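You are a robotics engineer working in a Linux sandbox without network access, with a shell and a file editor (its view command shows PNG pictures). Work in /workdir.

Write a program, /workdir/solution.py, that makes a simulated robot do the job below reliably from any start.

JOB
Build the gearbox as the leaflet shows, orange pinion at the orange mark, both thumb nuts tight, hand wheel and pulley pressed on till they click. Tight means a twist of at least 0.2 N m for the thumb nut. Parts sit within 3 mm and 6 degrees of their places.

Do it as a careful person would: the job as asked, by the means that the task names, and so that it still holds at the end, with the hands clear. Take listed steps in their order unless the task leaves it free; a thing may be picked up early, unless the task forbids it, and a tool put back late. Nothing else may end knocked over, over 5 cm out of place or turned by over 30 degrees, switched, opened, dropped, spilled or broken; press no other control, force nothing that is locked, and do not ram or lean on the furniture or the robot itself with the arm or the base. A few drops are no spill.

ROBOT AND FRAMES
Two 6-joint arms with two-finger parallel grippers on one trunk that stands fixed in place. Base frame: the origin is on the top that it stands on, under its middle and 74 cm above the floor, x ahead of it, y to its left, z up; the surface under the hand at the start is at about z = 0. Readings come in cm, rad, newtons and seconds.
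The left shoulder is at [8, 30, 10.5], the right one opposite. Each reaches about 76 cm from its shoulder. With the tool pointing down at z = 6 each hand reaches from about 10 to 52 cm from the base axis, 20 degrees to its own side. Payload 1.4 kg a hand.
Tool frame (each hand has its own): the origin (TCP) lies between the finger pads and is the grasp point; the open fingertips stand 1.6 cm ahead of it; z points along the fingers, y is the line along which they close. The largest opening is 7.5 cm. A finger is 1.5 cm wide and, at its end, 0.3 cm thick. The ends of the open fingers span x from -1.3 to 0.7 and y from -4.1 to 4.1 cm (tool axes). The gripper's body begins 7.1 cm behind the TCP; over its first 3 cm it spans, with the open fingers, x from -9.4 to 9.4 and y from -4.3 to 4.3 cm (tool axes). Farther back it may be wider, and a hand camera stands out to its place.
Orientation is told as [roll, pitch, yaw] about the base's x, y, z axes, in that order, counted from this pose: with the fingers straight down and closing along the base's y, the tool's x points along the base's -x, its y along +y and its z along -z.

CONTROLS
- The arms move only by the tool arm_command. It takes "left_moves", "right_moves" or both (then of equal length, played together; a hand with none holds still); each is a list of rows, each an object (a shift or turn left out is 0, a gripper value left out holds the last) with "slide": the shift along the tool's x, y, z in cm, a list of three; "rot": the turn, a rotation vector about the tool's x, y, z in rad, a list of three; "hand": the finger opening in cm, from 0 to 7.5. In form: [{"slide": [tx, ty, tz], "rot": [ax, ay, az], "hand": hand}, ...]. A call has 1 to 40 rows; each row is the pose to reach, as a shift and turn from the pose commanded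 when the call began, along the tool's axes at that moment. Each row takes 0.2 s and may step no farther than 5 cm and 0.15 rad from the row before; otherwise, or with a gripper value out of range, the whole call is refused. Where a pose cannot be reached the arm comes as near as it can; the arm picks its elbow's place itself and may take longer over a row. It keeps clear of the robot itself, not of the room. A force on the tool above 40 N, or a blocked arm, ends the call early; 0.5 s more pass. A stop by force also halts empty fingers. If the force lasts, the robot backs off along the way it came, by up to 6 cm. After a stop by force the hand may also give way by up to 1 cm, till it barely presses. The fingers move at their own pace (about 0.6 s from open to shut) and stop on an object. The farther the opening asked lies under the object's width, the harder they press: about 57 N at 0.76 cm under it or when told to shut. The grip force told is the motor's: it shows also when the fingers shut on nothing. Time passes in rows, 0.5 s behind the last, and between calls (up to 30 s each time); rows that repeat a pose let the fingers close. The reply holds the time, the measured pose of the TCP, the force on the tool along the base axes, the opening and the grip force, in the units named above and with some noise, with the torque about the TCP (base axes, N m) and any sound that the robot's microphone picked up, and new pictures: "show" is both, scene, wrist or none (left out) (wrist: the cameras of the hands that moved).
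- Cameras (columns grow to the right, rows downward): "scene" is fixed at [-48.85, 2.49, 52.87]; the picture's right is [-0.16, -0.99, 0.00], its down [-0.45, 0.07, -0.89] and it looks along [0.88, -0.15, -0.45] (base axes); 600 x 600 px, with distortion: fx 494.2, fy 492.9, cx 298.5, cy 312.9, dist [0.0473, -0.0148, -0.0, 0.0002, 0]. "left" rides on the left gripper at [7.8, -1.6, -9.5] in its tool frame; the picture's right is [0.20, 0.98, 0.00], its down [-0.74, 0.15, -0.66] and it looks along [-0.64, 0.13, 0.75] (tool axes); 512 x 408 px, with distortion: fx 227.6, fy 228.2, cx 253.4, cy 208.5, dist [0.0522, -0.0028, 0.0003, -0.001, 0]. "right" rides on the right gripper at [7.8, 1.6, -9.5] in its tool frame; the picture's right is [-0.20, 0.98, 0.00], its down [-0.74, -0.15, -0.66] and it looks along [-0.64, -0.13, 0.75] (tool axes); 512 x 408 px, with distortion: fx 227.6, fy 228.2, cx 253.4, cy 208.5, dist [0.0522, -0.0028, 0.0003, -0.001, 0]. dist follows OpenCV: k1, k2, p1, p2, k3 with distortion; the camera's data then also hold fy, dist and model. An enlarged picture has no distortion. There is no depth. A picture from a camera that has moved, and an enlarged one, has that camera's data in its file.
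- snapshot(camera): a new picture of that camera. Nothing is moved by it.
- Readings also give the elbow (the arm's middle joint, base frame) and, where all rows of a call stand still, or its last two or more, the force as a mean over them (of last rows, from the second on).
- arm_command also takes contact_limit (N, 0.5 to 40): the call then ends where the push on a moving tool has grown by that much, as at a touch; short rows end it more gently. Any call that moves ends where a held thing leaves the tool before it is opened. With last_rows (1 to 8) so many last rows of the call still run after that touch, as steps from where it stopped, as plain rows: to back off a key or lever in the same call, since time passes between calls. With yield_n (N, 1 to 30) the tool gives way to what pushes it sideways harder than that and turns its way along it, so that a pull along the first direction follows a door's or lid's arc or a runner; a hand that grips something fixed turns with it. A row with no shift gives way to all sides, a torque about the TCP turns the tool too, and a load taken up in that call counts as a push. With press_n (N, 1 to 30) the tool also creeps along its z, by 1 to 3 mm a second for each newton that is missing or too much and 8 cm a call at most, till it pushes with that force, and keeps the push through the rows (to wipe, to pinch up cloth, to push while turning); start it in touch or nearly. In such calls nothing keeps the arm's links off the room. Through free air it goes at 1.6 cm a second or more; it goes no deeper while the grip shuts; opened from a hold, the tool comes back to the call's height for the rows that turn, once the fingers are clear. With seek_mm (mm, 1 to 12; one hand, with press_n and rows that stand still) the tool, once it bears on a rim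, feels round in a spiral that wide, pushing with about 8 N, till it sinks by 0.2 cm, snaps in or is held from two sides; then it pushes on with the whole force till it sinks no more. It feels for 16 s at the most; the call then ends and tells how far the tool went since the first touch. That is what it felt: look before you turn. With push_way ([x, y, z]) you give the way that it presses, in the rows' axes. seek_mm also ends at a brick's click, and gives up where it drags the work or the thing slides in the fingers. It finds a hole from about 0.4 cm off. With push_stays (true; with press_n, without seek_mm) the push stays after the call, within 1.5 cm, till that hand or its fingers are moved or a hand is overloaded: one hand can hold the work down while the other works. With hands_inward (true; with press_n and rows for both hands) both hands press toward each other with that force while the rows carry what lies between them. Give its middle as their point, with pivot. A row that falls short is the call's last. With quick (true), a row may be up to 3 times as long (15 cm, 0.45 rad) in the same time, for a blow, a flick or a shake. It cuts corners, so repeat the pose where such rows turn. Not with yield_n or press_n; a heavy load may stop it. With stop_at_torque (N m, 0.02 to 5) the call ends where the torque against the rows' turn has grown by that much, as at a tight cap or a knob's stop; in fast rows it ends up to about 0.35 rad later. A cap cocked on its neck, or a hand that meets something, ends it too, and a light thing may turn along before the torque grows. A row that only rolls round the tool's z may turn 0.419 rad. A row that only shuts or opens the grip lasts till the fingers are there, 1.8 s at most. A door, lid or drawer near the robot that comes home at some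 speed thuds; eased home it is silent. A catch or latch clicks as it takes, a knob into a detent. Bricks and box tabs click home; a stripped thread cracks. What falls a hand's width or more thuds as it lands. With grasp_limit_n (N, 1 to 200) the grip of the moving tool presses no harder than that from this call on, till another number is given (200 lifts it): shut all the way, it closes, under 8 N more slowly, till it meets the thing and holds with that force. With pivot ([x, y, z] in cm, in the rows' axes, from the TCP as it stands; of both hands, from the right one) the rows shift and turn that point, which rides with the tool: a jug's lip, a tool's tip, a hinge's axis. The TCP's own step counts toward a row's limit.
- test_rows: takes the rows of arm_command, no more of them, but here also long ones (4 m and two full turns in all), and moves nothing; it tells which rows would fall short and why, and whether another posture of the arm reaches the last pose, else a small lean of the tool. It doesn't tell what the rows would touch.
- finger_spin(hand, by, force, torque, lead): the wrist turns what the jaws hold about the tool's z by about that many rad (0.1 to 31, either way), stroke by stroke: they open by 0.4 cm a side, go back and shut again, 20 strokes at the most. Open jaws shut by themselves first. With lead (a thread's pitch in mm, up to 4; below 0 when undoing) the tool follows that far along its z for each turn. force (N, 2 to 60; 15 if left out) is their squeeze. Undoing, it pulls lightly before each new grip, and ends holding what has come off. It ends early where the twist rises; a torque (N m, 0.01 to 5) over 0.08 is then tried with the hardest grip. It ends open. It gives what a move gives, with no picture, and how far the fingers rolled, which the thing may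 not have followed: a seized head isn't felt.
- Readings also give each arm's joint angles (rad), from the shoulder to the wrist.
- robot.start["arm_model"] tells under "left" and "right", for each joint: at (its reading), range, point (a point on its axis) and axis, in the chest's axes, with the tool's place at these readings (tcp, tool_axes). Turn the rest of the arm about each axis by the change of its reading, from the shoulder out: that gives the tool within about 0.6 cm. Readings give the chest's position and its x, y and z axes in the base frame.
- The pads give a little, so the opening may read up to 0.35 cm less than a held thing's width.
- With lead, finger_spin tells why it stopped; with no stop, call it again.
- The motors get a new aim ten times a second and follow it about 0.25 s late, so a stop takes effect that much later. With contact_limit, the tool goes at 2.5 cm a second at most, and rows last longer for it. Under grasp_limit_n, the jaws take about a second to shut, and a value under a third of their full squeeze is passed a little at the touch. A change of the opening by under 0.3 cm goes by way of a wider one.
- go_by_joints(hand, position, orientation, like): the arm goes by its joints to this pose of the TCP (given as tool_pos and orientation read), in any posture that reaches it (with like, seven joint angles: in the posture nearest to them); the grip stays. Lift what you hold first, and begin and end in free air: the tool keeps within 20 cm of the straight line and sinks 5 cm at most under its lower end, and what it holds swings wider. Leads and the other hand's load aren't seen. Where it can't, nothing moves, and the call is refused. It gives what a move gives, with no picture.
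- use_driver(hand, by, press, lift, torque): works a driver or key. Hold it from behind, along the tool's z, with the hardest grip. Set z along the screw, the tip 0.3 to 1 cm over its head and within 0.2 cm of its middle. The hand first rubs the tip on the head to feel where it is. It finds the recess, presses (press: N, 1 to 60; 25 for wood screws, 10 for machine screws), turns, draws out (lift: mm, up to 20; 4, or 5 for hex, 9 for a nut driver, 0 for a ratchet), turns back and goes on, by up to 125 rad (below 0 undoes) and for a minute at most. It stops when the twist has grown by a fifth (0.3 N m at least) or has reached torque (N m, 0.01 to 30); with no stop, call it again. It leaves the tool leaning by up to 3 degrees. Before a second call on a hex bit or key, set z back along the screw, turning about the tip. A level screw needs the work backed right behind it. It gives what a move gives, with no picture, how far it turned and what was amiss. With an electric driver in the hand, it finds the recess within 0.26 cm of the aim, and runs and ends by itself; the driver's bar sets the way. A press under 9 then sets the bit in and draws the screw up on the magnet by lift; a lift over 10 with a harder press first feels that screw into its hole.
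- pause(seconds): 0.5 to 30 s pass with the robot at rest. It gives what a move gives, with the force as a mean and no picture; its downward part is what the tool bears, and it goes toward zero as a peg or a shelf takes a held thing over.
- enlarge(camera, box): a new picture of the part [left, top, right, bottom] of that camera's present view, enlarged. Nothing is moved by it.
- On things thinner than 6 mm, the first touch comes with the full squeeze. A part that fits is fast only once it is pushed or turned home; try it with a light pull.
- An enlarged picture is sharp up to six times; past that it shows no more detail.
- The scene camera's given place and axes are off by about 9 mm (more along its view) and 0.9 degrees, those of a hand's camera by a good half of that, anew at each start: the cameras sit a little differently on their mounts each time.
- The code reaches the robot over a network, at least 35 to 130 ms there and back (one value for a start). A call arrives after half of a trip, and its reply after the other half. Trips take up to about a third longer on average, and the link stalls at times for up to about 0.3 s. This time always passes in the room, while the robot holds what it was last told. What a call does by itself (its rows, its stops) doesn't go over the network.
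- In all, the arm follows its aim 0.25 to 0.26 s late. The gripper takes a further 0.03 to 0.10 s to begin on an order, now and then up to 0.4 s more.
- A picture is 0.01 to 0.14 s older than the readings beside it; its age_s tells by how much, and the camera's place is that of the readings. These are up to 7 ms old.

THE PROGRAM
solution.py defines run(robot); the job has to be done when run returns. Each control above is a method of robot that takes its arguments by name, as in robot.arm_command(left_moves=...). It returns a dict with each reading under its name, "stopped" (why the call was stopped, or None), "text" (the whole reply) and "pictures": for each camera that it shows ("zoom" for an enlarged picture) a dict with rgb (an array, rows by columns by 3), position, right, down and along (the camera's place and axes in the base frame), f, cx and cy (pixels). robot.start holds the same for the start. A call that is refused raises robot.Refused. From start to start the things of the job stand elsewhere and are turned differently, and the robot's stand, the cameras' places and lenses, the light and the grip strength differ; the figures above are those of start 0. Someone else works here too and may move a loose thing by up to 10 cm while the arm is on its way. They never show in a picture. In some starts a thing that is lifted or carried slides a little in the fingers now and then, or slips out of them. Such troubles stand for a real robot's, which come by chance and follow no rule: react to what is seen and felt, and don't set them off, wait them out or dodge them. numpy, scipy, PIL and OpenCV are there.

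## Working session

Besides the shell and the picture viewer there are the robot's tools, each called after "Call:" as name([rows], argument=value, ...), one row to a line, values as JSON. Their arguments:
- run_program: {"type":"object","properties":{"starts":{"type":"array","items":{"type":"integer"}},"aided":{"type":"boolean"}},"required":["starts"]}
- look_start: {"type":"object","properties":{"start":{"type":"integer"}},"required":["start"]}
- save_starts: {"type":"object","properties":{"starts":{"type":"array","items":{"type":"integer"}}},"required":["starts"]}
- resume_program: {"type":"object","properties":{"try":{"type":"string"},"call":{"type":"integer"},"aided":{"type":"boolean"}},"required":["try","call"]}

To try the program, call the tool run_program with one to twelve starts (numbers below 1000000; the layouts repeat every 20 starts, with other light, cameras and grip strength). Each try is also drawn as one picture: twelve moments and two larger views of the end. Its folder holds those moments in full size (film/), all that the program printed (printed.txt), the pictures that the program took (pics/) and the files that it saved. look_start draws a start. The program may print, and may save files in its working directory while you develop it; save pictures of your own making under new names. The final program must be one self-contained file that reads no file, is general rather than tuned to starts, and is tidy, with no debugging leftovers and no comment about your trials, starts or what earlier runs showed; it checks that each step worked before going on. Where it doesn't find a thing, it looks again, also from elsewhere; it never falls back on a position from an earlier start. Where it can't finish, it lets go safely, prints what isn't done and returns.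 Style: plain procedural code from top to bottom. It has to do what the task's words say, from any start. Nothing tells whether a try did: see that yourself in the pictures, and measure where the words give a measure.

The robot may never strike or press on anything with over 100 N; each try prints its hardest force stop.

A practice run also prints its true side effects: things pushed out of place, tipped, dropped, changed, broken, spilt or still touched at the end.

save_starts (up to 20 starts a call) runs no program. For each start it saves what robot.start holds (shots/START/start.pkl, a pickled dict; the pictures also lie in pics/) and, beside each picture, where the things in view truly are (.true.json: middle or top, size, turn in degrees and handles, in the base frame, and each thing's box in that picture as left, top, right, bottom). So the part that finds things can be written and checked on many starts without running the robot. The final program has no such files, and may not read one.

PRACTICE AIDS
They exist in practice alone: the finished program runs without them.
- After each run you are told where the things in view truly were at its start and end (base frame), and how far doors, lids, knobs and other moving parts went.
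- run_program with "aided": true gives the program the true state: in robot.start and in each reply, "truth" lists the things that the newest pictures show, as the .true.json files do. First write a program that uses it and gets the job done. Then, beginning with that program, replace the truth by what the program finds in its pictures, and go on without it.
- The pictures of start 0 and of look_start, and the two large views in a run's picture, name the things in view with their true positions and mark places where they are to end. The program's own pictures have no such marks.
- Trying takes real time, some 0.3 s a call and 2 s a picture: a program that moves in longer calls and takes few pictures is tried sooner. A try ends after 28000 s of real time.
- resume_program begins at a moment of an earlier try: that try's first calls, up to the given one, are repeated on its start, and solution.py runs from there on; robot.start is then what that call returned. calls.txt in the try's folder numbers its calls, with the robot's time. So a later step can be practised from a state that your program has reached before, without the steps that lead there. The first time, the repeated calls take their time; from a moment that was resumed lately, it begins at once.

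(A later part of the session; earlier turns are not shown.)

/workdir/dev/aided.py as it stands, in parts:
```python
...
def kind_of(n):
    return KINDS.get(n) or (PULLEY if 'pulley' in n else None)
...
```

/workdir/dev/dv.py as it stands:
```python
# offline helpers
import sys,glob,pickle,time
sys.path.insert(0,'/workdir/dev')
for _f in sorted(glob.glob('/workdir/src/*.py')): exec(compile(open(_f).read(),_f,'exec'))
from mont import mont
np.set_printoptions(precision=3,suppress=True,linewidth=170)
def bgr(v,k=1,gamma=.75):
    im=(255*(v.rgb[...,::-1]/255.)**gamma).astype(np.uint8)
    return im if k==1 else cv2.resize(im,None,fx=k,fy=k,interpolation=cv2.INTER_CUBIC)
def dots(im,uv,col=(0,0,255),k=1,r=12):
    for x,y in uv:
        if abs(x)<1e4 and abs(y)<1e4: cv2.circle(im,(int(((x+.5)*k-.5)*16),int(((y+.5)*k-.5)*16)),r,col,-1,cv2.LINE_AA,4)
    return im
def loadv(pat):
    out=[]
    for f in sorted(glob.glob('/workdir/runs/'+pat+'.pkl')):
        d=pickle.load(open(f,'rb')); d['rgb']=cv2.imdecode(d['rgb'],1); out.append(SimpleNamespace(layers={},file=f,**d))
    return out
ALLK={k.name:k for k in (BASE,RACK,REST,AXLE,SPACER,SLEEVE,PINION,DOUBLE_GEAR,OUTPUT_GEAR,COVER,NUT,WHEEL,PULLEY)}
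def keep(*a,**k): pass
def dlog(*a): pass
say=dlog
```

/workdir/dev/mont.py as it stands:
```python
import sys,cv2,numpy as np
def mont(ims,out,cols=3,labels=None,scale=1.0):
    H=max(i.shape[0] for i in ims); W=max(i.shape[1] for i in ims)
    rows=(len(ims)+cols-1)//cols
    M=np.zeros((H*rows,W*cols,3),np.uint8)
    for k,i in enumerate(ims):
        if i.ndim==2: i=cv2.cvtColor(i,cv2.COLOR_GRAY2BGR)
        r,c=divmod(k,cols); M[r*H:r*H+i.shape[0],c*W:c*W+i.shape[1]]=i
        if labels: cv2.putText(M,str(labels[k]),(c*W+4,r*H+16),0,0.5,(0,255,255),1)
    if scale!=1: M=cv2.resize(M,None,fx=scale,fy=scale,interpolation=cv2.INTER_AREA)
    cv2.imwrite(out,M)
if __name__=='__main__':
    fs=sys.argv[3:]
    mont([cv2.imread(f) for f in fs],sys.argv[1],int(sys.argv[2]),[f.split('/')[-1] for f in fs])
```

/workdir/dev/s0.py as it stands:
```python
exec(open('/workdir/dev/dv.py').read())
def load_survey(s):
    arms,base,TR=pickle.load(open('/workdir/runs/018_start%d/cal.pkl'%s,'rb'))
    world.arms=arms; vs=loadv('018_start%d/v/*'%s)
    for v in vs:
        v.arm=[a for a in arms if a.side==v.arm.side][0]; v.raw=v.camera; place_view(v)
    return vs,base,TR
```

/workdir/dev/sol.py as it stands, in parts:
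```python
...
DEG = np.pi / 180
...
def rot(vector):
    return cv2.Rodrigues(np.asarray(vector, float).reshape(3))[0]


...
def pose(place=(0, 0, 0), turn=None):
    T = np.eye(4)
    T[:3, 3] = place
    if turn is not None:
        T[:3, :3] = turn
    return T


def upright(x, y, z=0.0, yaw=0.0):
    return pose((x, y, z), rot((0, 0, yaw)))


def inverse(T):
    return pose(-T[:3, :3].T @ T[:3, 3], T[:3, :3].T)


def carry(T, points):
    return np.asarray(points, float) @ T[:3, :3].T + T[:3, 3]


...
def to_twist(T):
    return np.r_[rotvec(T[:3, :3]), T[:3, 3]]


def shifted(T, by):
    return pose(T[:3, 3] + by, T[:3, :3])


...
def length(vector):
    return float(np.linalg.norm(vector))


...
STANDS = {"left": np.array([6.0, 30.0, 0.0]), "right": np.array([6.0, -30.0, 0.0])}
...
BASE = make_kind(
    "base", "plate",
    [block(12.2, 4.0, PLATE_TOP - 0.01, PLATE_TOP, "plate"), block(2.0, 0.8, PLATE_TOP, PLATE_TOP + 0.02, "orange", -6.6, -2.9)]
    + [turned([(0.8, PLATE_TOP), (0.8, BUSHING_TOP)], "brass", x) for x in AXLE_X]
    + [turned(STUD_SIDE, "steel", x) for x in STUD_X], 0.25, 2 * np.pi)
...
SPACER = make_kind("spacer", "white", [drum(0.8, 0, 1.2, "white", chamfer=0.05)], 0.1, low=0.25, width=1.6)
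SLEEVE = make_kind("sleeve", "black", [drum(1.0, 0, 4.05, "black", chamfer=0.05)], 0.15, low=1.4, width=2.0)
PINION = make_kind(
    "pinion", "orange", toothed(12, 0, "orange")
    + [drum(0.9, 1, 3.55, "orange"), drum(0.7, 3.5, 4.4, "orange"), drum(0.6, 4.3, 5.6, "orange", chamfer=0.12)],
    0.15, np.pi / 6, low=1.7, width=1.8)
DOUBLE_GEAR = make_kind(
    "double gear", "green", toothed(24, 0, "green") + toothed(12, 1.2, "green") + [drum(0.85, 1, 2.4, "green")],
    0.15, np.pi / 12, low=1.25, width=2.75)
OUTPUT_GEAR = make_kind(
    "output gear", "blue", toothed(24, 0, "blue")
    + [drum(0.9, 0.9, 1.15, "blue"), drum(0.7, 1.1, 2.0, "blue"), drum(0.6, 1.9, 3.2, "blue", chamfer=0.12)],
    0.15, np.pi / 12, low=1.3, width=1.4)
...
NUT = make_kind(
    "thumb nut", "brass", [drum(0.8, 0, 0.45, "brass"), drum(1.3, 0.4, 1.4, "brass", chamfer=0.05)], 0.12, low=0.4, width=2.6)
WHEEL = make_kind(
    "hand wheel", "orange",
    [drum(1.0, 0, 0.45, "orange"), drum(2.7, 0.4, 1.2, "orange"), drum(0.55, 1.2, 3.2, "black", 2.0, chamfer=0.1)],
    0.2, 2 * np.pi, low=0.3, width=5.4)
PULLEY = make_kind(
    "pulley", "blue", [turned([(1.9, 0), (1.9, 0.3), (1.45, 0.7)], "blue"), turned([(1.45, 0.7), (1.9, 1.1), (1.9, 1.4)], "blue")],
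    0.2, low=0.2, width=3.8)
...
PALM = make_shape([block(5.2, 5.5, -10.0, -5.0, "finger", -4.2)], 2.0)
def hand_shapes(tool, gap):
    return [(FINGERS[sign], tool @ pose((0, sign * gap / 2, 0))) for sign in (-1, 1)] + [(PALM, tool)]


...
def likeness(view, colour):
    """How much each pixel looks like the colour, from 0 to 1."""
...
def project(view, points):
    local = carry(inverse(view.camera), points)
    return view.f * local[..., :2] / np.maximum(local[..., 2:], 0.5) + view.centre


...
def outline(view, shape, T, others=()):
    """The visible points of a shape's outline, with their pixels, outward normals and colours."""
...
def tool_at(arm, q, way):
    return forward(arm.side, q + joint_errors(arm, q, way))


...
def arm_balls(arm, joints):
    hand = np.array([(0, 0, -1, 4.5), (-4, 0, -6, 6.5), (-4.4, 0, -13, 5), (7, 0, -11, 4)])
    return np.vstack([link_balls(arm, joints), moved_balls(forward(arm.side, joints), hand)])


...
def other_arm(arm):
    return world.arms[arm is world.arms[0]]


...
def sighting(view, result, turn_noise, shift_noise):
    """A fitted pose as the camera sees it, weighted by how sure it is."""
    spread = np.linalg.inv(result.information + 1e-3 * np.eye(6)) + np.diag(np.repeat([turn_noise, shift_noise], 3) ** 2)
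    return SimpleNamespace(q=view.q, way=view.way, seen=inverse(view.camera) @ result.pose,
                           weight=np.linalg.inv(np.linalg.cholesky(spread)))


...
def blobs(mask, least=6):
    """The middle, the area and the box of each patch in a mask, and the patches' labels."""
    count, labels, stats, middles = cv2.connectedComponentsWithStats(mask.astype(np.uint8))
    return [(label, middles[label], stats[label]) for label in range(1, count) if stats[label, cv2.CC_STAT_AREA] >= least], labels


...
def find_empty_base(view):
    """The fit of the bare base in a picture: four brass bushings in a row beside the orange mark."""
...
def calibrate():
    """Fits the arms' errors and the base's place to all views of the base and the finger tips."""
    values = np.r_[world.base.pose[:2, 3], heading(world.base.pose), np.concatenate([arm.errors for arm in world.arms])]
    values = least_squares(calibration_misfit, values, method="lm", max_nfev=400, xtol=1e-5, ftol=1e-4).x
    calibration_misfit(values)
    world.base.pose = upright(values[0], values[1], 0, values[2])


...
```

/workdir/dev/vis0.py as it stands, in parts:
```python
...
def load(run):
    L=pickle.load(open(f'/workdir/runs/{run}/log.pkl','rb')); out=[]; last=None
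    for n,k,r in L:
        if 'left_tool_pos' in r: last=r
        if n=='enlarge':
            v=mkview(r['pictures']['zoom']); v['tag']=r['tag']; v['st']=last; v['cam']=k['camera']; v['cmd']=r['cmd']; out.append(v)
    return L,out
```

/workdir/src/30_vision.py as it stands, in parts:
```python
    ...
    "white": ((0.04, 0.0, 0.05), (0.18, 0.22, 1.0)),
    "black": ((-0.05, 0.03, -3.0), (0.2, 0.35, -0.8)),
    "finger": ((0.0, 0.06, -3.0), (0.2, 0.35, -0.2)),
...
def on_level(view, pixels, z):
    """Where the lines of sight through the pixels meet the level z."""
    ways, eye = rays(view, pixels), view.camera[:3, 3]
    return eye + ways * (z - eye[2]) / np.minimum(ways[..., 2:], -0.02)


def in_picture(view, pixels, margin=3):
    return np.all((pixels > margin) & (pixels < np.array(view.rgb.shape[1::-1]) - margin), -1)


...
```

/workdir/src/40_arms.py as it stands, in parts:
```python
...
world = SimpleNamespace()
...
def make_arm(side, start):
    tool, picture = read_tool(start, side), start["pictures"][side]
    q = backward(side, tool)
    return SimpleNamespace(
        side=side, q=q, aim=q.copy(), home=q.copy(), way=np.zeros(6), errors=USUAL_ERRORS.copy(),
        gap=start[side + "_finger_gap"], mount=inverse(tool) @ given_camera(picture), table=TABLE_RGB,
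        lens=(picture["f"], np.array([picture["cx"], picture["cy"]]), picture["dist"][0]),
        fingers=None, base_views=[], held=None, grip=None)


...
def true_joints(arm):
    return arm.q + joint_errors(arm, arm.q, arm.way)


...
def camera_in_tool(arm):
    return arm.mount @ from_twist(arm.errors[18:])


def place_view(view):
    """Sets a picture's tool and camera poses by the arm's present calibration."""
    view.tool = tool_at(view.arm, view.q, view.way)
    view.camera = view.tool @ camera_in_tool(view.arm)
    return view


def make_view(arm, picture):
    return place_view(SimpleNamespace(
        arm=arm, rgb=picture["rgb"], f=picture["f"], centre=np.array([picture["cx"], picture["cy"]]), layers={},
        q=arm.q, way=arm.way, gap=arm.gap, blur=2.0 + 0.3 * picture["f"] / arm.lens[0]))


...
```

View /tmp/m.png

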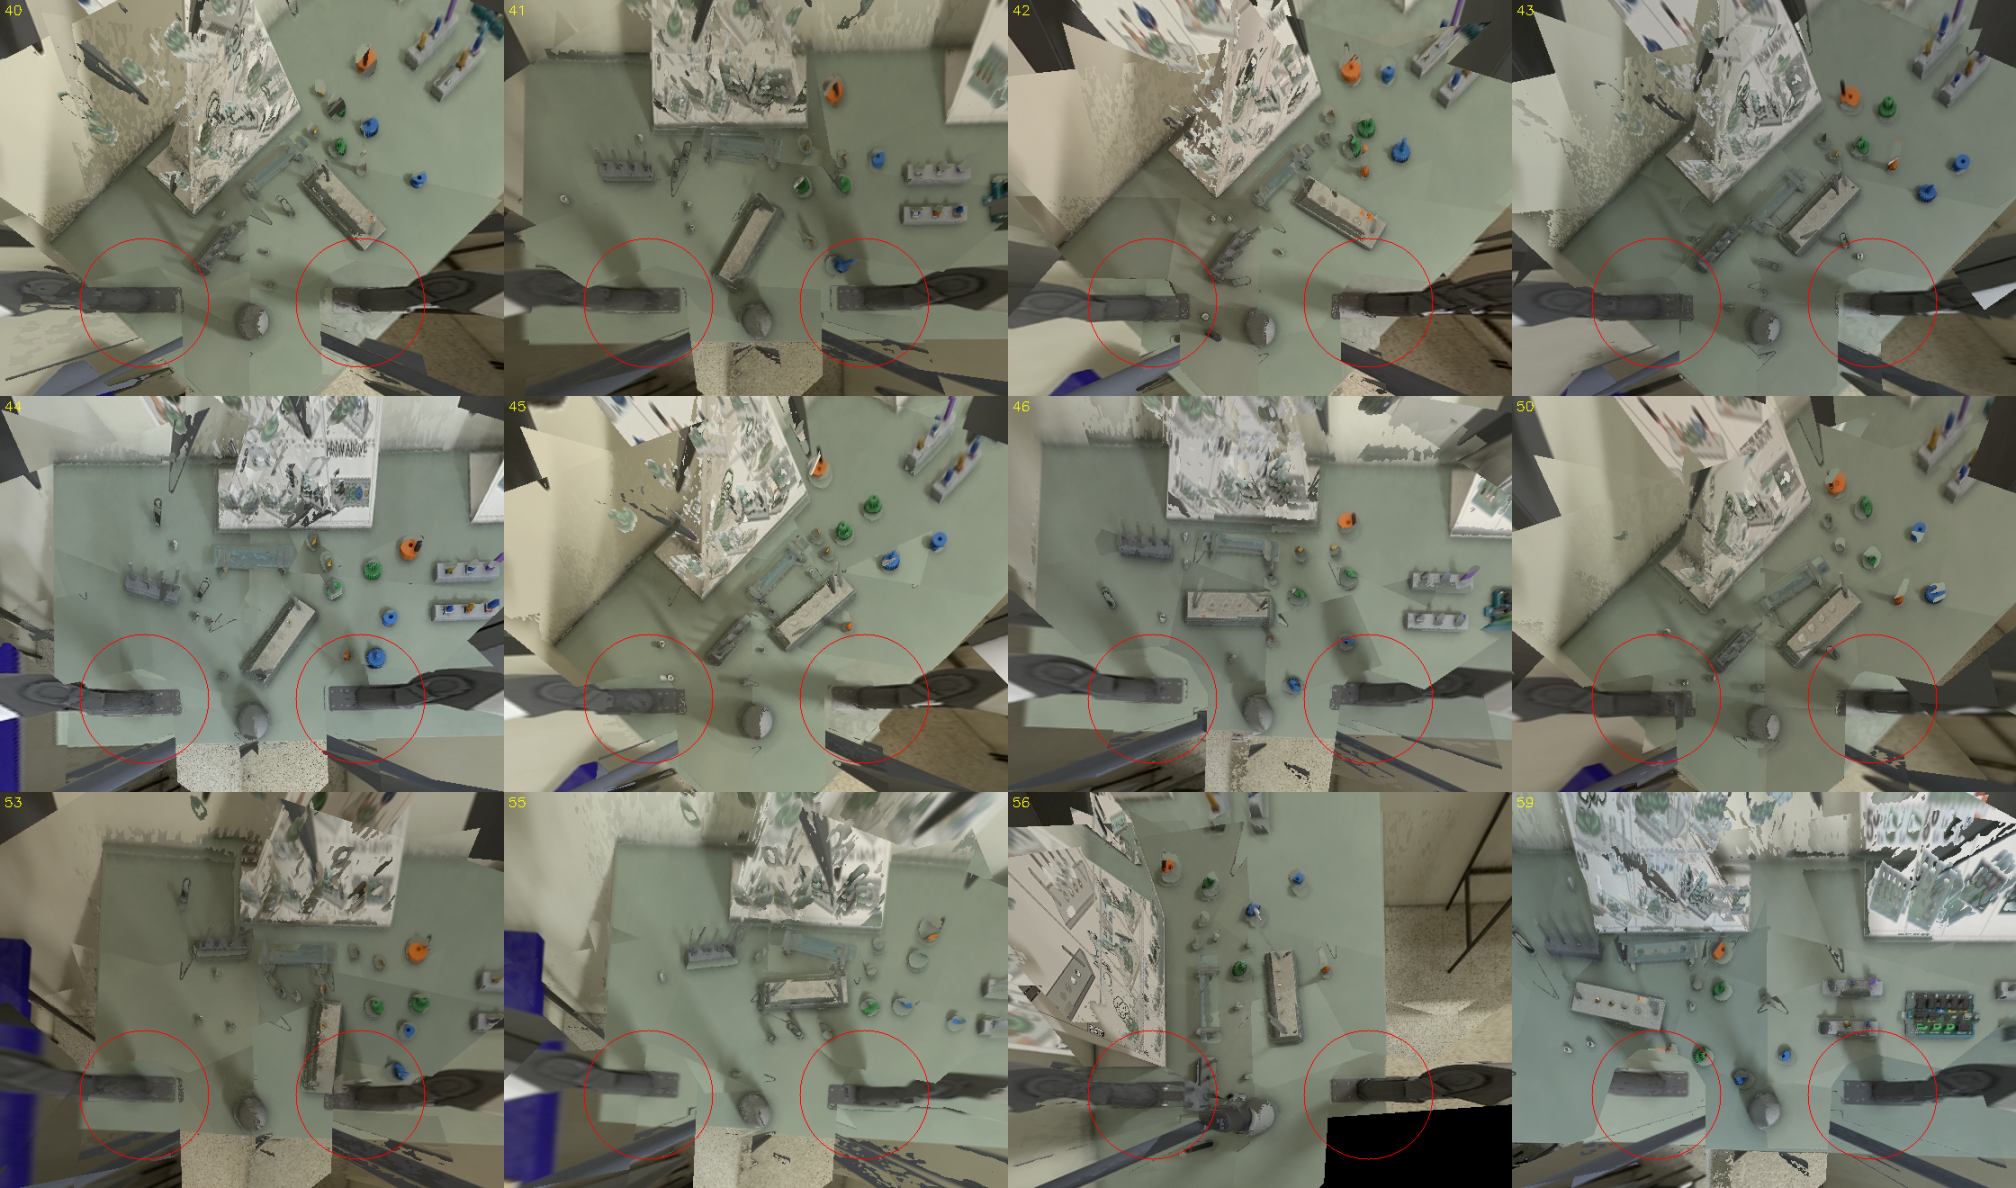

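```bash
cd /workdir; cat > src/65_finding.py <<'E'


# -------------------------------------------------------------------------------------- finding
# Long things are looked for in maps of the table drawn from all pictures, round parts in each
# picture by their colour and outline.

CELL = 0.5
GROUND = np.stack(np.meshgrid(np.arange(-30, 95, CELL), np.arange(-80, 80, CELL), 0.0, indexing="ij"), -1)[:, :, 0]


def silhouette(view, shapes):
    mask = np.zeros(view.rgb.shape[:2], np.uint8)
    for shape, T in shapes:
        for part in shape.pieces:
            corners = np.clip(project(view, carry(T, part.corners)), -2000, 2000)
            cv2.fillConvexPoly(mask, cv2.convexHull(np.int32(corners * 8)), 1, shift=3)
    return mask


def unhidden(view):
    """The pixels that the hand leaves free."""
    if "unhidden" not in view.layers:
        hand = silhouette(view, hand_shapes(view.tool, view.gap))
        hand[np.maximum.accumulate(silhouette(view, [(PALM, view.tool)]), 0) > 0] = 1
        view.layers["unhidden"] = np.float32(1 - cv2.dilate(hand, np.ones((3, 3)), iterations=int(view.f / 50)))
    return view.layers["unhidden"]


def ground_map(views, colour, z):
    """How much each cell at a level looks like a colour: the mean and the best of the pictures."""
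    total, weights, best = (np.zeros(GROUND.shape[:2], np.float32) for _ in range(3))
    for view in views:
        local = np.float32(carry(inverse(view.camera), GROUND + (0, 0, z)))
        pixels = np.float32(view.f * local[..., :2] / np.maximum(local[..., 2:], 0.5) + view.centre)
        seen = cv2.remap(unhidden(view), pixels, None, cv2.INTER_NEAREST)
        alike = cv2.remap(likeness(view, colour), pixels, None, cv2.INTER_LINEAR) * seen
        weight = 1e3 / (local * local).sum(-1)
        total, weights, best = total + weight * alike, weights + weight * seen, np.maximum(best, cv2.blur(alike, (3, 3)))
    return total / (weights + 0.1), best, weights > 0


def best_boxes(boxes, period, count=1):
    """The poses at which boxes (map, weight, x, y, half length, half width) gather the most."""
    size, middle, found = 400, np.array(GROUND.shape[1::-1]) / 2, []
    for yaw in np.arange(0, period, 3 * DEG):
        total = 0
        for image, weight, x, y, half_x, half_y in boxes:
            turn = rot((0, 0, -yaw))[:2, :2]
            warp = np.c_[turn, middle + turn @ (np.array([y, x]) / CELL - size / 2)]
            turned_map = cv2.warpAffine(image, warp, (size, size), flags=cv2.WARP_INVERSE_MAP | cv2.INTER_LINEAR)
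            total = total + weight * cv2.blur(turned_map, (int(half_y / CELL) * 2 + 1, int(half_x / CELL) * 2 + 1))
        for _ in range(count):
            _, score, _, spot = cv2.minMaxLoc(total)
            cv2.circle(total, spot, int(25 / CELL), -9, -1)
            y, x = (middle + turn @ (np.array(spot) - size / 2)) * CELL + GROUND[0, 0, 1::-1]
            found.append((score, upright(x, y, 0, yaw)))
    chosen = []
    for score, T in sorted(found, key=lambda entry: -entry[0]):
        if all(length((T - other)[:2, 3]) > 25 for _, other in chosen):
            chosen.append((score, T))
    return chosen[:count]
E
cat > /tmp/a.py <<'E'
exec(open('/workdir/dev/s0.py').read())
ims=[]
def box(im,T,hx,hy,y0=0,col=(0,0,255)):
    P=carry(T,[(-hx,y0-hy,0),(hx,y0-hy,0),(hx,y0+hy,0),(-hx,y0+hy,0)]); P=(P[:,:2]-GROUND[0,0,:2])/CELL
    cv2.polylines(im,[np.int32(P[:,::-1])],True,col)
for s in (40,41,42,43,44,45,46,50,53,55,56,59):
    vs,base,TR=load_survey(s); t0=time.process_time()
    vs=[v for v in vs if v.tag!='zoom']
    m,b,seen=ground_map(vs,'table',0); tl,_,_=ground_map(vs,'teal',2.1); gr,_,_=ground_map(vs,'grey',2.0); pp,_,_=ground_map(vs,'white',0)
    free=np.float32(b>.7); solid=np.float32((b<.7)&seen)
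    L=best_boxes([(solid,1,0,3,21,2.5),(pp,1,0,3,21,2.5),(free,1,0,-1.5,21,1),(free,.3,23,2.5,1,2),(free,.3,-23,2.5,1,2)],2*np.pi,3)
    C=best_boxes([(tl,2,0,0,11.5,2.5),(tl,-1,0,0,13.5,4.5)],np.pi,2)
    R=best_boxes([(gr,1.6,0,0,7,1.5),(gr,-.6,0,0,9,3.5),(m,.5,0,0,11,5.5)],np.pi,2)
    im=np.uint8(255*np.dstack([np.clip(tl+gr,0,1),.5*free,pp]))
    for k,(sc,T) in enumerate(L): box(im,T,21.5,9,9,[(255,255,255),(0,255,255),(0,0,255)][k])
    box(im,C[0][1],11.6,2.5); box(im,R[0][1],7.2,1.8)
    print(s,'L',[round(x[0],2) for x in L],'C',[round(x[0],2) for x in C],'R',[round(x[0],2) for x in R],'%.1fs'%(time.process_time()-t0))
    ims.append(cv2.resize(im[::-1,::-1],None,fx=1.5,fy=1.5))
mont(ims,'/tmp/m.png',4,(40,41,42,43,44,45,46,50,53,55,56,59))
E
python3 /tmp/a.py
```

```text
40 L [3.22, 2.73, 2.68] C [1.06, 0.36] R [1.37, 1.04] 1.9s
41 L [3.05, 2.89, 2.74] C [0.86, 0.36] R [1.37, 1.31] 2.0s
42 L [3.13, 2.91, 2.73] C [1.04, 0.35] R [1.4, 1.03] 2.1s
43 L [3.33, 2.71, 2.67] C [1.03, 0.35] R [1.36, 1.11] 2.1s
44 L [3.45, 2.8, 2.77] C [0.94, 0.34] R [1.38, 1.35] 2.1s
45 L [3.31, 2.69, 2.63] C [0.97, 0.35] R [1.42, 1.11] 2.0s
46 L [3.06, 2.79, 2.76] C [0.9, 0.31] R [1.29, 1.28] 1.9s
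50 L [3.34, 2.91, 2.69] C [1.04, 0.33] R [1.43, 1.16] 2.1s
53 L [3.19, 2.79, 2.77] C [0.98, 0.25] R [1.39, 1.27] 2.1s
55 L [2.88, 2.84, 2.72] C [0.91, 0.27] R [1.42, 1.29] 2.2s
56 L [3.34, 2.73, 2.6] C [0.98, 0.22] R [1.32, 1.04] 2.4s
59 L [3.27, 3.17, 2.93] C [1.02, 0.32] R [1.34, 1.31] 2.0s
```

View /tmp/m.png

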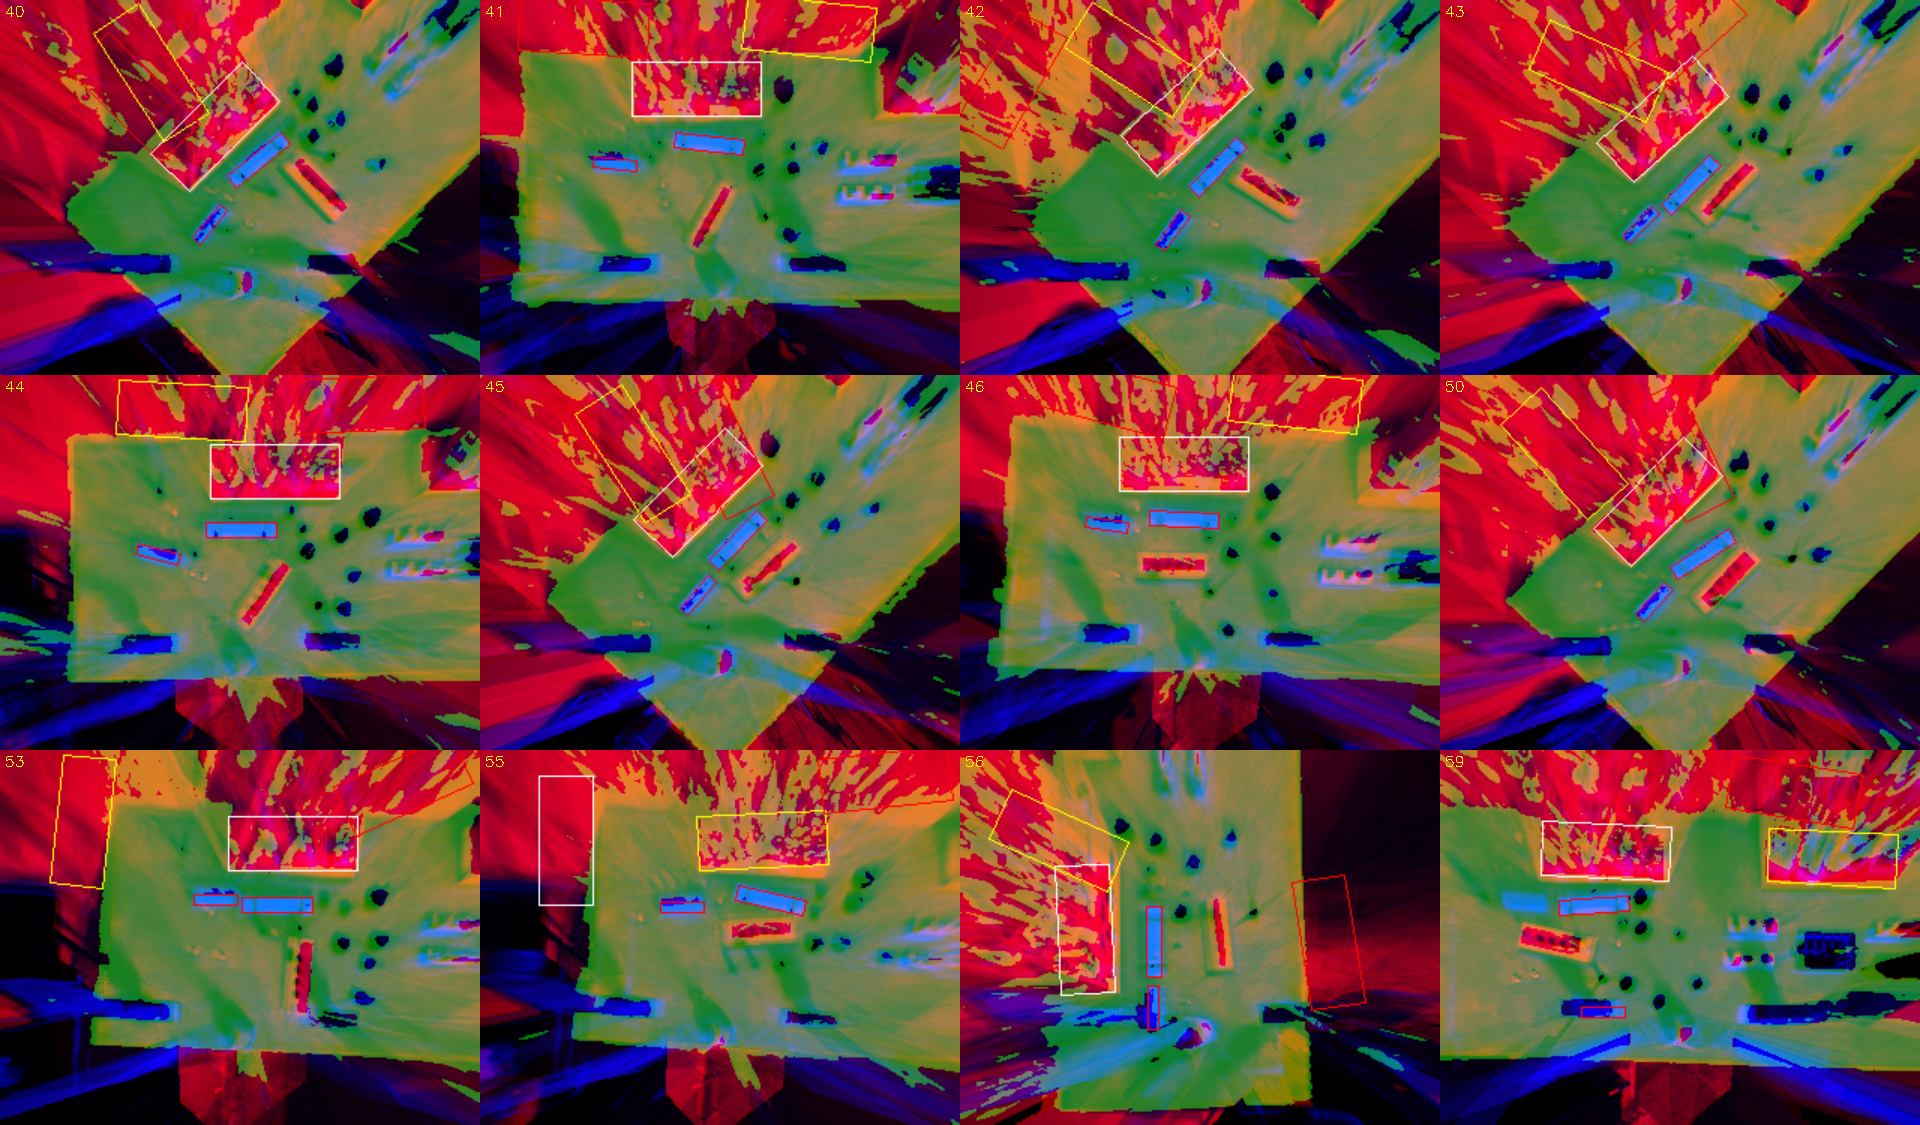

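```bash
cd /workdir; python3 - <<'E'
import re
p='src/65_finding.py'; s=open(p).read()
a=s.index('def unhidden'); b=s.index('def ground_map')
s=s[:a]+'''def unhidden(view):
    """The pixels that the robot itself leaves free."""
    if "unhidden" not in view.layers:
        robot = silhouette(view, hand_shapes(view.tool, view.gap))
        robot[np.maximum.accumulate(silhouette(view, [(PALM, view.tool)]), 0) > 0] = 1
        robot = cv2.dilate(robot, np.ones((3, 3)), iterations=int(view.f / 50))
        for *middle, radius in np.vstack([view.other, [(0, 0, z, 3.5) for z in range(3, 60, 3)]]):
            depth = carry(inverse(view.camera), middle)[2]
            if depth > 8:
                cv2.circle(robot, np.int32(project(view, middle)), int(view.f * radius / depth), 1, -1)
        view.layers["unhidden"] = np.float32(1 - robot)
    return view.layers["unhidden"]


'''+s[b:]
s+='''

def match_part(view, kind, T):
    """How well a part at a pose explains the patch of its colour in a picture, from 0 to 1."""
    pixels = project(view, carry(T, kind.hull))
    rim = int(np.ceil(0.7 * view.f / length(T[:3, 3] - view.camera[:3, 3]))) + 1
    if not in_picture(view, pixels, 0).all():
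        return 0.0
    low, high = np.maximum(np.int32(pixels.min(0)) - 2 * rim, 0), np.int32(pixels.max(0)) + 2 * rim
    window = np.s_[low[1]:high[1], low[0]:high[0]]
    inside = silhouette(view, [(kind.shape, T)])[window]
    edge, around = (cv2.dilate(inside, np.ones((3, 3)), iterations=steps) for steps in (1, rim + 1))
    alike, free, around = patch_map(view, kind.colour)[window], unhidden(view)[window], around > edge
    if free[inside > 0].mean() < 0.8:
        return 0.0
    filled = alike[inside > 0].sum() / (inside.sum() + alike[around].sum())
    return filled * min(1.0, 0.3 + likeness(view, "table")[window][around].mean())


def patch_map(view, colour):
    """The pixels that are of a colour rather than of the table's."""
    if ("patch", colour) not in view.layers:
        alike = likeness(view, "pale" if colour == "white" else colour)
        mask = np.uint8(alike > np.maximum(0.35, likeness(view, "table")))
        view.layers["patch", colour] = cv2.morphologyEx(mask, cv2.MORPH_CLOSE, np.ones((3, 3))) * unhidden(view)
    return view.layers["patch", colour]


def spot_parts(view, kind):
    """The score and the place of each patch in a picture that may be a standing part of a kind."""
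    found, eye = [], view.camera[:3, 3]
    for _, middle, stats in blobs(patch_map(view, kind.colour), 12)[0]:
        T = pose(on_level(view, middle, 0.35 * kind.height) * (1, 1, 0))
        distance = length(T[:3, 3] - eye)
        expected = cv2.contourArea(cv2.convexHull(np.float32(project(view, carry(T, kind.hull)))))
        if distance > 85 or not 0.3 < stats[cv2.CC_STAT_AREA] / (expected + 1) < 2.2:
            continue
        for _ in range(2):
            rows, columns = np.nonzero(silhouette(view, [(kind.shape, T)]))
            if len(rows):
                T = shifted(T, np.subtract(*on_level(view, [middle, (columns.mean(), rows.mean())], 0.35 * kind.height)))
        found.append(SimpleNamespace(score=match_part(view, kind, T), place=T[:3, 3], distance=distance, kind=kind))
    return [spot for spot in found if spot.score > 0.3]
'''
open(p,'w').write(s)
p='src/30_vision.py'; s=open(p).read()
s=s.replace('''    "black": (''','''    "pale": ((0.07, 0.02, -0.6), (0.2, 0.22, 1.0)),
    "black": (''')
open(p,'w').write(s)
p='src/40_arms.py'; s=open(p).read()
s=s.replace('''    view.camera = view.tool @ camera_in_tool(view.arm)
''','''    view.camera, view.layers = view.tool @ camera_in_tool(view.arm), {}
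''').replace('''picture["cy"]]), layers={},
        q=arm.q, way=arm.way, gap=arm.gap, blur''','''picture["cy"]]),
        q=arm.q, way=arm.way, gap=arm.gap, other=arm_balls(other_arm(arm), true_joints(other_arm(arm))),
        blur''')
open(p,'w').write(s)
E
cat > dev/s0.py <<'E'
exec(open('/workdir/dev/dv.py').read())
exec(open('/workdir/dev/aided.py').read())
LAY=pickle.load(open('/workdir/dev/lay.pkl','rb'))
def load_survey(s,recal=True):
    arms,base,TR=pickle.load(open('/workdir/runs/018_start%d/cal.pkl'%s,'rb'))
    world.arms=arms; vs=loadv('018_start%d/v/*'%s); world.base=SimpleNamespace(pose=base,kind=BASE,state='fixed')
    last={a.side:np.array([a.home[0],-30*DEG,20*DEG,-6*DEG,0,0]) for a in arms}
    for v in vs:
        v.arm=[a for a in arms if a.side==v.arm.side][0]; v.raw=v.camera; place_view(v)
        o=other_arm(v.arm); v.other=arm_balls(o,last[o.side]); last[v.arm.side]=v.q
    if recal:
        for v in vs:
            if v.tag in('far','near'):
                r=find_empty_base(v)
                if r: v.arm.base_views.append(sighting(v,r,.08*DEG,.025))
        calibrate()
        for v in vs: place_view(v)
    T={}
    for t in list(TR.values())+list(LAY[s%20].values()):
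        k=kind_of(t['name'])
        if k and not any(length(np.array(t['centre'][:2])-p)<1.5 for p in T.get(k.name,[])): T.setdefault(k.name,[]).append(np.array(t['centre'][:2]))
    return vs,base,T
E
cat > /tmp/a.py <<'E'
exec(open('/workdir/dev/s0.py').read())
N={SPACER.name:4,SLEEVE.name:2,DOUBLE_GEAR.name:2,NUT.name:2}
for s in map(int,sys.argv[1:]):
    vs,base,T=load_survey(s); t0=time.process_time(); print('==',s,[len(a.base_views) for a in world.arms])
    for k in (SPACER,SLEEVE,PINION,DOUBLE_GEAR,OUTPUT_GEAR,NUT,WHEEL,PULLEY):
        sp=sorted([x for v in vs for x in spot_parts(v,k)],key=lambda x:-x.score); cl=[]
        for x in sp:
            for c in cl:
                if length(c[0].place-x.place)<1+.03*max(x.distance,c[0].distance): c.append(x); break
            else: cl.append([x])
        o=[]
        for c in sorted(cl,key=lambda c:-sum(x.score for x in c[:3]))[:N.get(k.name,1)+2]:
            d=min([length(c[0].place[:2]-p) for p in T.get(k.name,[])]+[99])
            o.append('%.2f/%.2f/%d:%s'%(c[0].score,sum(x.score for x in c[:3]),len(c),'%.1f'%d if d<3 else 'X(%.0f,%.0f)'%tuple(c[0].place[:2])))
        print('%-12s%d'%(k.name,len(T.get(k.name,[]))),'  '.join(o))
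    print('cpu %.1f'%(time.process_time()-t0))
E
python3 /tmp/a.py 40 41 44 53 55 59
```

```text
== 40 [10, 10]
spacer      4 0.91/2.72/19:0.7  0.89/2.67/17:0.6  0.91/2.65/17:1.1  0.83/2.35/9:0.8  0.58/1.73/7:X(46,-27)  0.60/1.55/3:X(9,22)
sleeve      2 0.90/2.64/13:0.7  0.85/2.55/23:0.7  0.56/1.63/6:X(4,-3)  0.55/1.55/3:X(3,4)
pinion      1 0.85/2.50/27:1.4  0.34/0.98/3:X(69,-30)  0.41/0.73/2:X(28,-32)
double gear 2 0.90/2.67/25:1.0  0.88/2.64/13:1.4  0.40/0.40/1:X(87,-71)  0.33/0.33/1:X(83,-68)
output gear 1 0.85/2.52/28:1.5  0.62/1.81/19:X(40,-45)
thumb nut   1 0.92/2.74/17:1.2  0.86/2.58/14:X(63,-18)  0.55/1.58/10:X(77,-46)  0.43/1.18/3:X(73,-56)
hand wheel  0 0.65/1.92/14:X(71,-30)  0.47/1.40/14:X(44,-30)  0.32/0.64/2:X(44,-32)
pulley      0 0.89/2.62/29:X(54,-31)  0.88/2.56/19:X(40,-45)
cpu 4.1
== 41 [13, 13]
spacer      4 0.91/2.70/22:0.5  0.91/2.69/25:0.4  0.93/2.64/18:0.9  0.91/2.54/5:0.2  0.82/1.56/2:X(9,35)  0.82/1.27/2:X(8,-37)
sleeve      2 0.81/2.27/19:0.1  0.72/2.10/19:0.2  0.60/1.73/7:X(4,3)  0.59/1.68/3:X(4,-3)
pinion      1 0.93/2.77/20:0.8  0.45/1.15/5:X(14,3)  0.39/1.05/5:X(60,-22)
double gear 2 0.97/2.86/24:1.1  0.93/2.76/20:1.0  0.37/0.37/1:X(38,-16)
output gear 1 0.89/2.53/13:0.9  0.66/1.98/17:X(45,-33)
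thumb nut   1 0.96/2.86/21:X(44,-24)  0.94/2.78/24:0.6  0.54/1.61/6:X(42,-44)  0.49/1.43/3:X(31,-49)
hand wheel  0 0.73/2.10/8:X(62,-21)  0.52/1.41/3:X(59,-20)  0.44/1.25/6:X(23,-14)
pulley      0 0.93/2.79/19:X(45,-33)  0.85/2.48/13:X(16,-22)
cpu 3.8
== 44 [11, 11]
spacer      4 0.93/2.69/28:1.1  0.88/2.63/20:0.8  0.87/2.60/18:1.1  0.88/2.57/20:1.7  0.86/2.07/4:X(7,35)  0.73/1.77/3:X(9,-35)
sleeve      2 0.89/2.65/26:1.3  0.82/2.30/10:2.1  0.49/1.36/5:X(-5,2)  0.44/1.19/3:X(-5,-2)
pinion      1 0.92/2.65/14:0.5  0.52/1.55/8:X(45,-41)  0.38/1.03/3:X(28,-9)
double gear 2 0.94/2.82/20:0.6  0.93/2.78/16:1.0  0.55/0.55/1:2.7
output gear 1 0.81/2.20/7:0.2  0.65/1.90/8:X(28,-38)
thumb nut   2 0.94/2.77/22:1.3  0.93/2.72/23:1.1  0.54/1.59/4:X(42,-54)  0.53/1.03/2:X(31,-59)
hand wheel  0 0.74/2.19/9:X(46,-43)  0.40/1.12/8:X(17,-28)  0.31/0.31/1:X(18,-25)
pulley      0 0.91/2.67/9:X(28,-38)  0.81/2.40/9:X(17,-34)  0.35/0.35/1:X(16,-37)
cpu 3.2
== 53 [10, 11]
spacer      4 0.98/2.92/30:1.3  0.95/2.79/22:1.3  0.94/2.79/21:0.4  0.93/2.73/16:0.7  0.73/2.04/4:X(9,-30)  0.62/1.64/3:X(7,-35)
sleeve      2 0.84/2.42/25:1.6  0.65/1.73/4:2.9  0.58/1.64/4:X(3,-3)  0.61/1.43/6:X(4,-26)
pinion      1 0.94/2.69/32:1.4  0.51/1.41/9:X(43,-43)  0.34/1.00/6:X(25,-17)
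double gear 2 0.93/2.76/21:1.7  0.92/2.68/15:2.2  0.42/0.42/1:X(30,-38)
output gear 1 0.64/1.91/12:X(23,-42)  0.63/1.84/7:1.9
thumb nut   2 0.94/2.78/24:2.0  0.93/2.68/18:2.0  0.55/1.49/4:X(38,-66)  0.31/0.31/1:X(38,-71)
hand wheel  0 0.82/2.44/13:X(44,-44)  0.47/1.39/13:X(36,-19)  0.37/1.05/5:X(35,-21)
pulley      0 0.90/2.68/14:X(23,-42)  0.80/2.25/7:X(12,-39)
cpu 3.4
== 55 [14, 12]
spacer      4 0.93/2.72/28:X(45,-1)  0.91/2.72/19:X(39,26)  0.82/2.42/10:1.9  0.89/2.33/9:X(50,5)  0.70/1.93/3:X(7,-34)  0.62/1.67/4:X(40,-34)
sleeve      2 0.86/2.54/28:1.3  0.84/2.48/25:X(23,-6)  0.60/1.68/4:X(4,5)  0.43/0.80/2:X(4,-25)
pinion      1 0.82/2.43/20:1.6  0.41/1.21/8:X(49,-46)  0.74/0.74/1:X(24,-22)
double gear 2 0.96/2.84/25:3.0  0.93/2.74/23:X(43,-45)
output gear 1 0.93/2.71/14:X(30,-40)  0.65/1.89/7:X(25,-55)  0.76/0.76/1:X(32,-43)
thumb nut   1 0.93/2.78/21:X(40,-32)  0.92/2.71/20:X(47,-34)  0.54/1.48/3:X(36,-68)  0.80/1.38/2:X(50,-37)
hand wheel  0 0.78/2.34/14:X(50,-48)  0.41/1.16/9:X(25,-21)  0.39/1.12/5:X(24,-19)
pulley      0 0.91/2.64/6:X(25,-55)  0.88/2.51/14:X(30,-40)  0.76/2.10/3:X(32,-44)
cpu 3.4
== 59 [11, 4]
spacer      4 0.91/2.72/14:2.3  0.91/2.68/15:2.0  0.92/2.62/12:2.8  0.88/2.58/10:2.4  0.62/1.78/4:X(38,57)  0.70/1.27/2:X(-9,68)
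sleeve      2 0.79/2.27/9:2.0  0.70/1.87/3:2.8  0.54/1.56/8:X(47,67)  0.43/1.07/3:X(31,90)
pinion      1 0.88/2.56/4:X(19,29)  0.81/1.61/2:2.1  0.42/1.26/18:X(43,14)
double gear 2 0.97/2.86/5:X(17,20)  0.97/2.85/15:X(36,15)  0.39/1.09/6:X(26,-49)  0.36/0.36/1:X(84,-43)
output gear 1 0.90/2.67/6:2.1  0.73/2.14/10:X(17,-5)  0.67/1.31/2:X(17,-7)
thumb nut   1 0.98/2.90/15:X(34,2)  0.94/2.79/16:X(38,22)  0.54/1.61/10:X(37,-18)  0.56/1.51/7:X(27,-28)
hand wheel  0 0.83/2.45/15:X(45,13)  0.34/0.99/4:X(19,31)  0.37/0.37/1:X(18,24)
pulley      0 0.99/2.95/12:X(17,-5)  0.90/2.67/7:X(11,7)
cpu 3.6
```

```bash
cd /workdir; cat > /tmp/a.py <<'E'
exec(open('/workdir/dev/s0.py').read())
np.set_printoptions(precision=1)
for s in map(int,sys.argv[1:]):
  for rc in (0,1):
    vs,base,T=load_survey(s,rc); B=world.base.pose
    print('==',s,rc,'base err',B[:2,3]-T['base'][0],'at',T['base'][0])
    for a in world.arms:
        r=[v.weight@to_twist(inverse(tool_at(a,v.q,v.way)@camera_in_tool(a)@v.seen)@B) for v in a.base_views]
        o=[]
        for tag in('far','near','base'):
            e=[]
            for k in (SPACER,PINION,DOUBLE_GEAR,NUT):
                for v in vs:
                    if v.arm is a and v.tag==tag:
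                        for x in spot_parts(v,k):
                            d=min([x.place[:2]-p for p in T[k.name]],key=length)
                            if x.score>.75 and length(d)<5: 
                                u=x.place[:2]-STANDS[a.side][:2]; R=length(u); u/=R; e.append((d@u,(u[0]*d[1]-u[1]*d[0])/R/DEG))
            o.append('%s %s±%s'%(tag,np.mean(e,0),np.std(e,0)) if e else '')
        print('  ',a.side[0],a.errors[:6]/DEG,a.errors[18:21]/DEG,a.errors[21:],a.fingers is not None,np.linalg.norm(r,axis=1).round().astype(int),*o)
E
python3 /tmp/a.py 40 53 55 59
```

```text
== 40 0 base err [ 1.  -0.1] at [ 30.7 -25.3]
   l [ 0.9  0.8 -1.5 -0.9  0.8  0.3] [-0.2  0.   0.1] [-0.4  0.3 -0.4] True [1 3 1 1 2] far [2.9 0.1]±[0. 0.]  base [0.7 0.5]±[0.1 0. ]
   r [-0.  -0.5 -0.7 -2.3 -0.2 -2.9] [-0.1  0.3 -0. ] [ 0.2 -0.2  0.5] True [2 2 3 1 3 2 2 3] far [ 1.1 -0.7]±[0.2 0.5] near [ 1.2 -1.2]±[0.4 0.8] base [ 0.9 -0.6]±[0.2 0.6]
== 40 1 base err [0.9 0.2] at [ 30.7 -25.3]
   l [ 1.1  0.3 -1.5 -0.2  1.  -0.6] [-0.2 -0.1  0.2] [-0.3  0.3 -0.5] True [5 5 3 4 4 3 2 4 2 1]   base [-0.5  0.7]±[0. 0.]
   r [ 0.8 -0.6 -0.1 -2.3 -0.1 -3. ] [-0.   0.3 -0. ] [ 0.2 -0.2  0.4] True [2 4 2 1 3 2 2 2 3 3] far [0.9 0.1]±[0.2 0.5] near [ 0.9 -0.3]±[0.4 0.8] base [0.8 0.3]±[0.3 0.5]
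== 53 0 base err [-0.6 -0.8] at [ 19.3 -19. ]
   l [-1.5  0.5 -2.  -1.7  1.5 -1.2] [-0.2  0.3 -0.2] [-0.2  0.  -0.8] True [2 3 2 2 3 2 1] far [ 2.  -0.5]±[0.6 0.5] near [ 1.2 -1.1]±[1.1 0.2] base [ 1.3 -1.4]±[0.3 0.2]
   r [-2.4 -0.7 -0.5  1.7  1.3 -2.2] [ 0.4 -0.4 -0.2] [-0.1 -0.1  0.5] True [2 3 5 4 3 3 3 3] far [-0.2 -2.4]±[0.7 0.8] near [-0.5 -2.5]±[0.6 1. ] base [-1.  -2.8]±[0.3 0.8]
== 53 1 base err [-0.9 -0.6] at [ 19.3 -19. ]
   l [-1.5 -0.9  0.2 -2.3  2.3 -1.7] [0.1 0.5 0. ] [-0.2  0.1 -0.8] True [ 3  4  2  4  4  3  4 10  2  3] far [ 1.1 -1.2]±[0.3 0.4] near [ 0.4 -2.3]±[0. 0.] base [ 0.8 -1.4]±[0.3 0.1]
   r [-1.2 -0.9  1.   1.7  1.3 -1.4] [ 0.3 -0.4 -0.4] [-0.1 -0.1  0.5] True [2 3 4 3 3 5 4 3 8 4 3] far [-0.8 -1.4]±[0.5 0.8] near [-0.8 -1.6]±[0.6 1. ] base [-1.2 -2. ]±[0.3 0.9]
== 55 0 base err [-0.1 -2.2] at [ 33.5 -11.1]
   l [-5.  -0.5 -1.  -6.  -1.6  0. ] [ 0.2  0.3 -1. ] [-0.3 -0.2 -0.1] True [3 4 3 1 1 2 1 3] far [ 2.6 -2.1]±[0.3 1.7] near [ 2.2 -0.8]±[0.7 3.5] base [ 2.1 -2. ]±[0.6 0.8]
   r [-4.2 -0.7  1.2  2.6  0.3 -3. ] [-0.2  0.1 -0.1] [0.1 0.3 0.1] True [1 2 3 3 1 3 4 2] far [-1.4 -4.8]±[0.4 0.7] near [-0.8 -4.1]±[0.8 1.1] base [-1.2 -4.6]±[0.2 1. ]
== 55 1 base err [-0.  -2.4] at [ 33.5 -11.1]
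   l [-4.4 -0.3 -2.3 -6.4 -1.1  0.9] [ 0.5  0.1 -1.9] [-0.2 -0.1  0. ] True [ 5  9  5  4  6  2  9 16  8  3 35  4  6  6] far [ 3.1 -2.7]±[0.7 1.5] near [ 2.4 -0.9]±[0.8 2.9] base [ 2.3 -1.9]±[0.5 0.6]
   r [-4.6 -0.6  1.2  2.7  0.3 -3.3] [-0.2  0.1 -0. ] [0.1 0.3 0.1] True [2 2 3 2 1 4 5 4 2 3 2 3] far [-1.2 -5.1]±[0.2 0.7] near [-0.9 -4.3]±[0.5 1.1] base [-1.1 -5. ]±[0.2 1. ]
== 59 0 base err [ 2.5 -0.8] at [27.1 40.9]
   l [-1.9 -1.  -1.7 -4.7  0.9  0.6] [-0.3  0.5 -0.2] [0.1 0.1 0. ] True [1 2 2 3 2 6 2 1] far [ 2.6 -1.4]±[0.7 1.1] near [ 2.1 -1.8]±[0.7 2.9] base [ 1.6 -3.6]±[0.6 2.6]
   r [-0.9 -0.2 -0.8 -1.6  1.3  0.3] [-0.3 -0.2  0.4] [-0.5 -0.1 -0. ] True [1 1 1] far [ 0.7 -2.9]±[1.3 0.2] near [ 1.4 -2.4]±[0.8 0.2] base [ 0.3 -2.1]±[0. 0.]
== 59 1 base err [ 2.3 -0.2] at [27.1 40.9]
   l [-0.5 -0.5 -0.9 -4.5  0.8  1.4] [-0.1  0.4 -0.3] [0.2 0.1 0.1] True [1 2 2 3 3 8 2 2 2 3 4] far [ 2.1 -0.2]±[0.3 1.2] near [ 2.  -0.7]±[0.5 2.8] base [ 1.6 -2.3]±[0.4 2.6]
   r [-0.8  0.9 -2.6 -0.7  0.8  0. ] [-0.2 -0.2  0.4] [-0.5 -0.1 -0. ] True [2 2 1 2] far [ 2.  -2.1]±[1.1 0.2] near [ 2.8 -1.7]±[0.5 0.2] base [ 0.8 -1.9]±[0. 0.]
```

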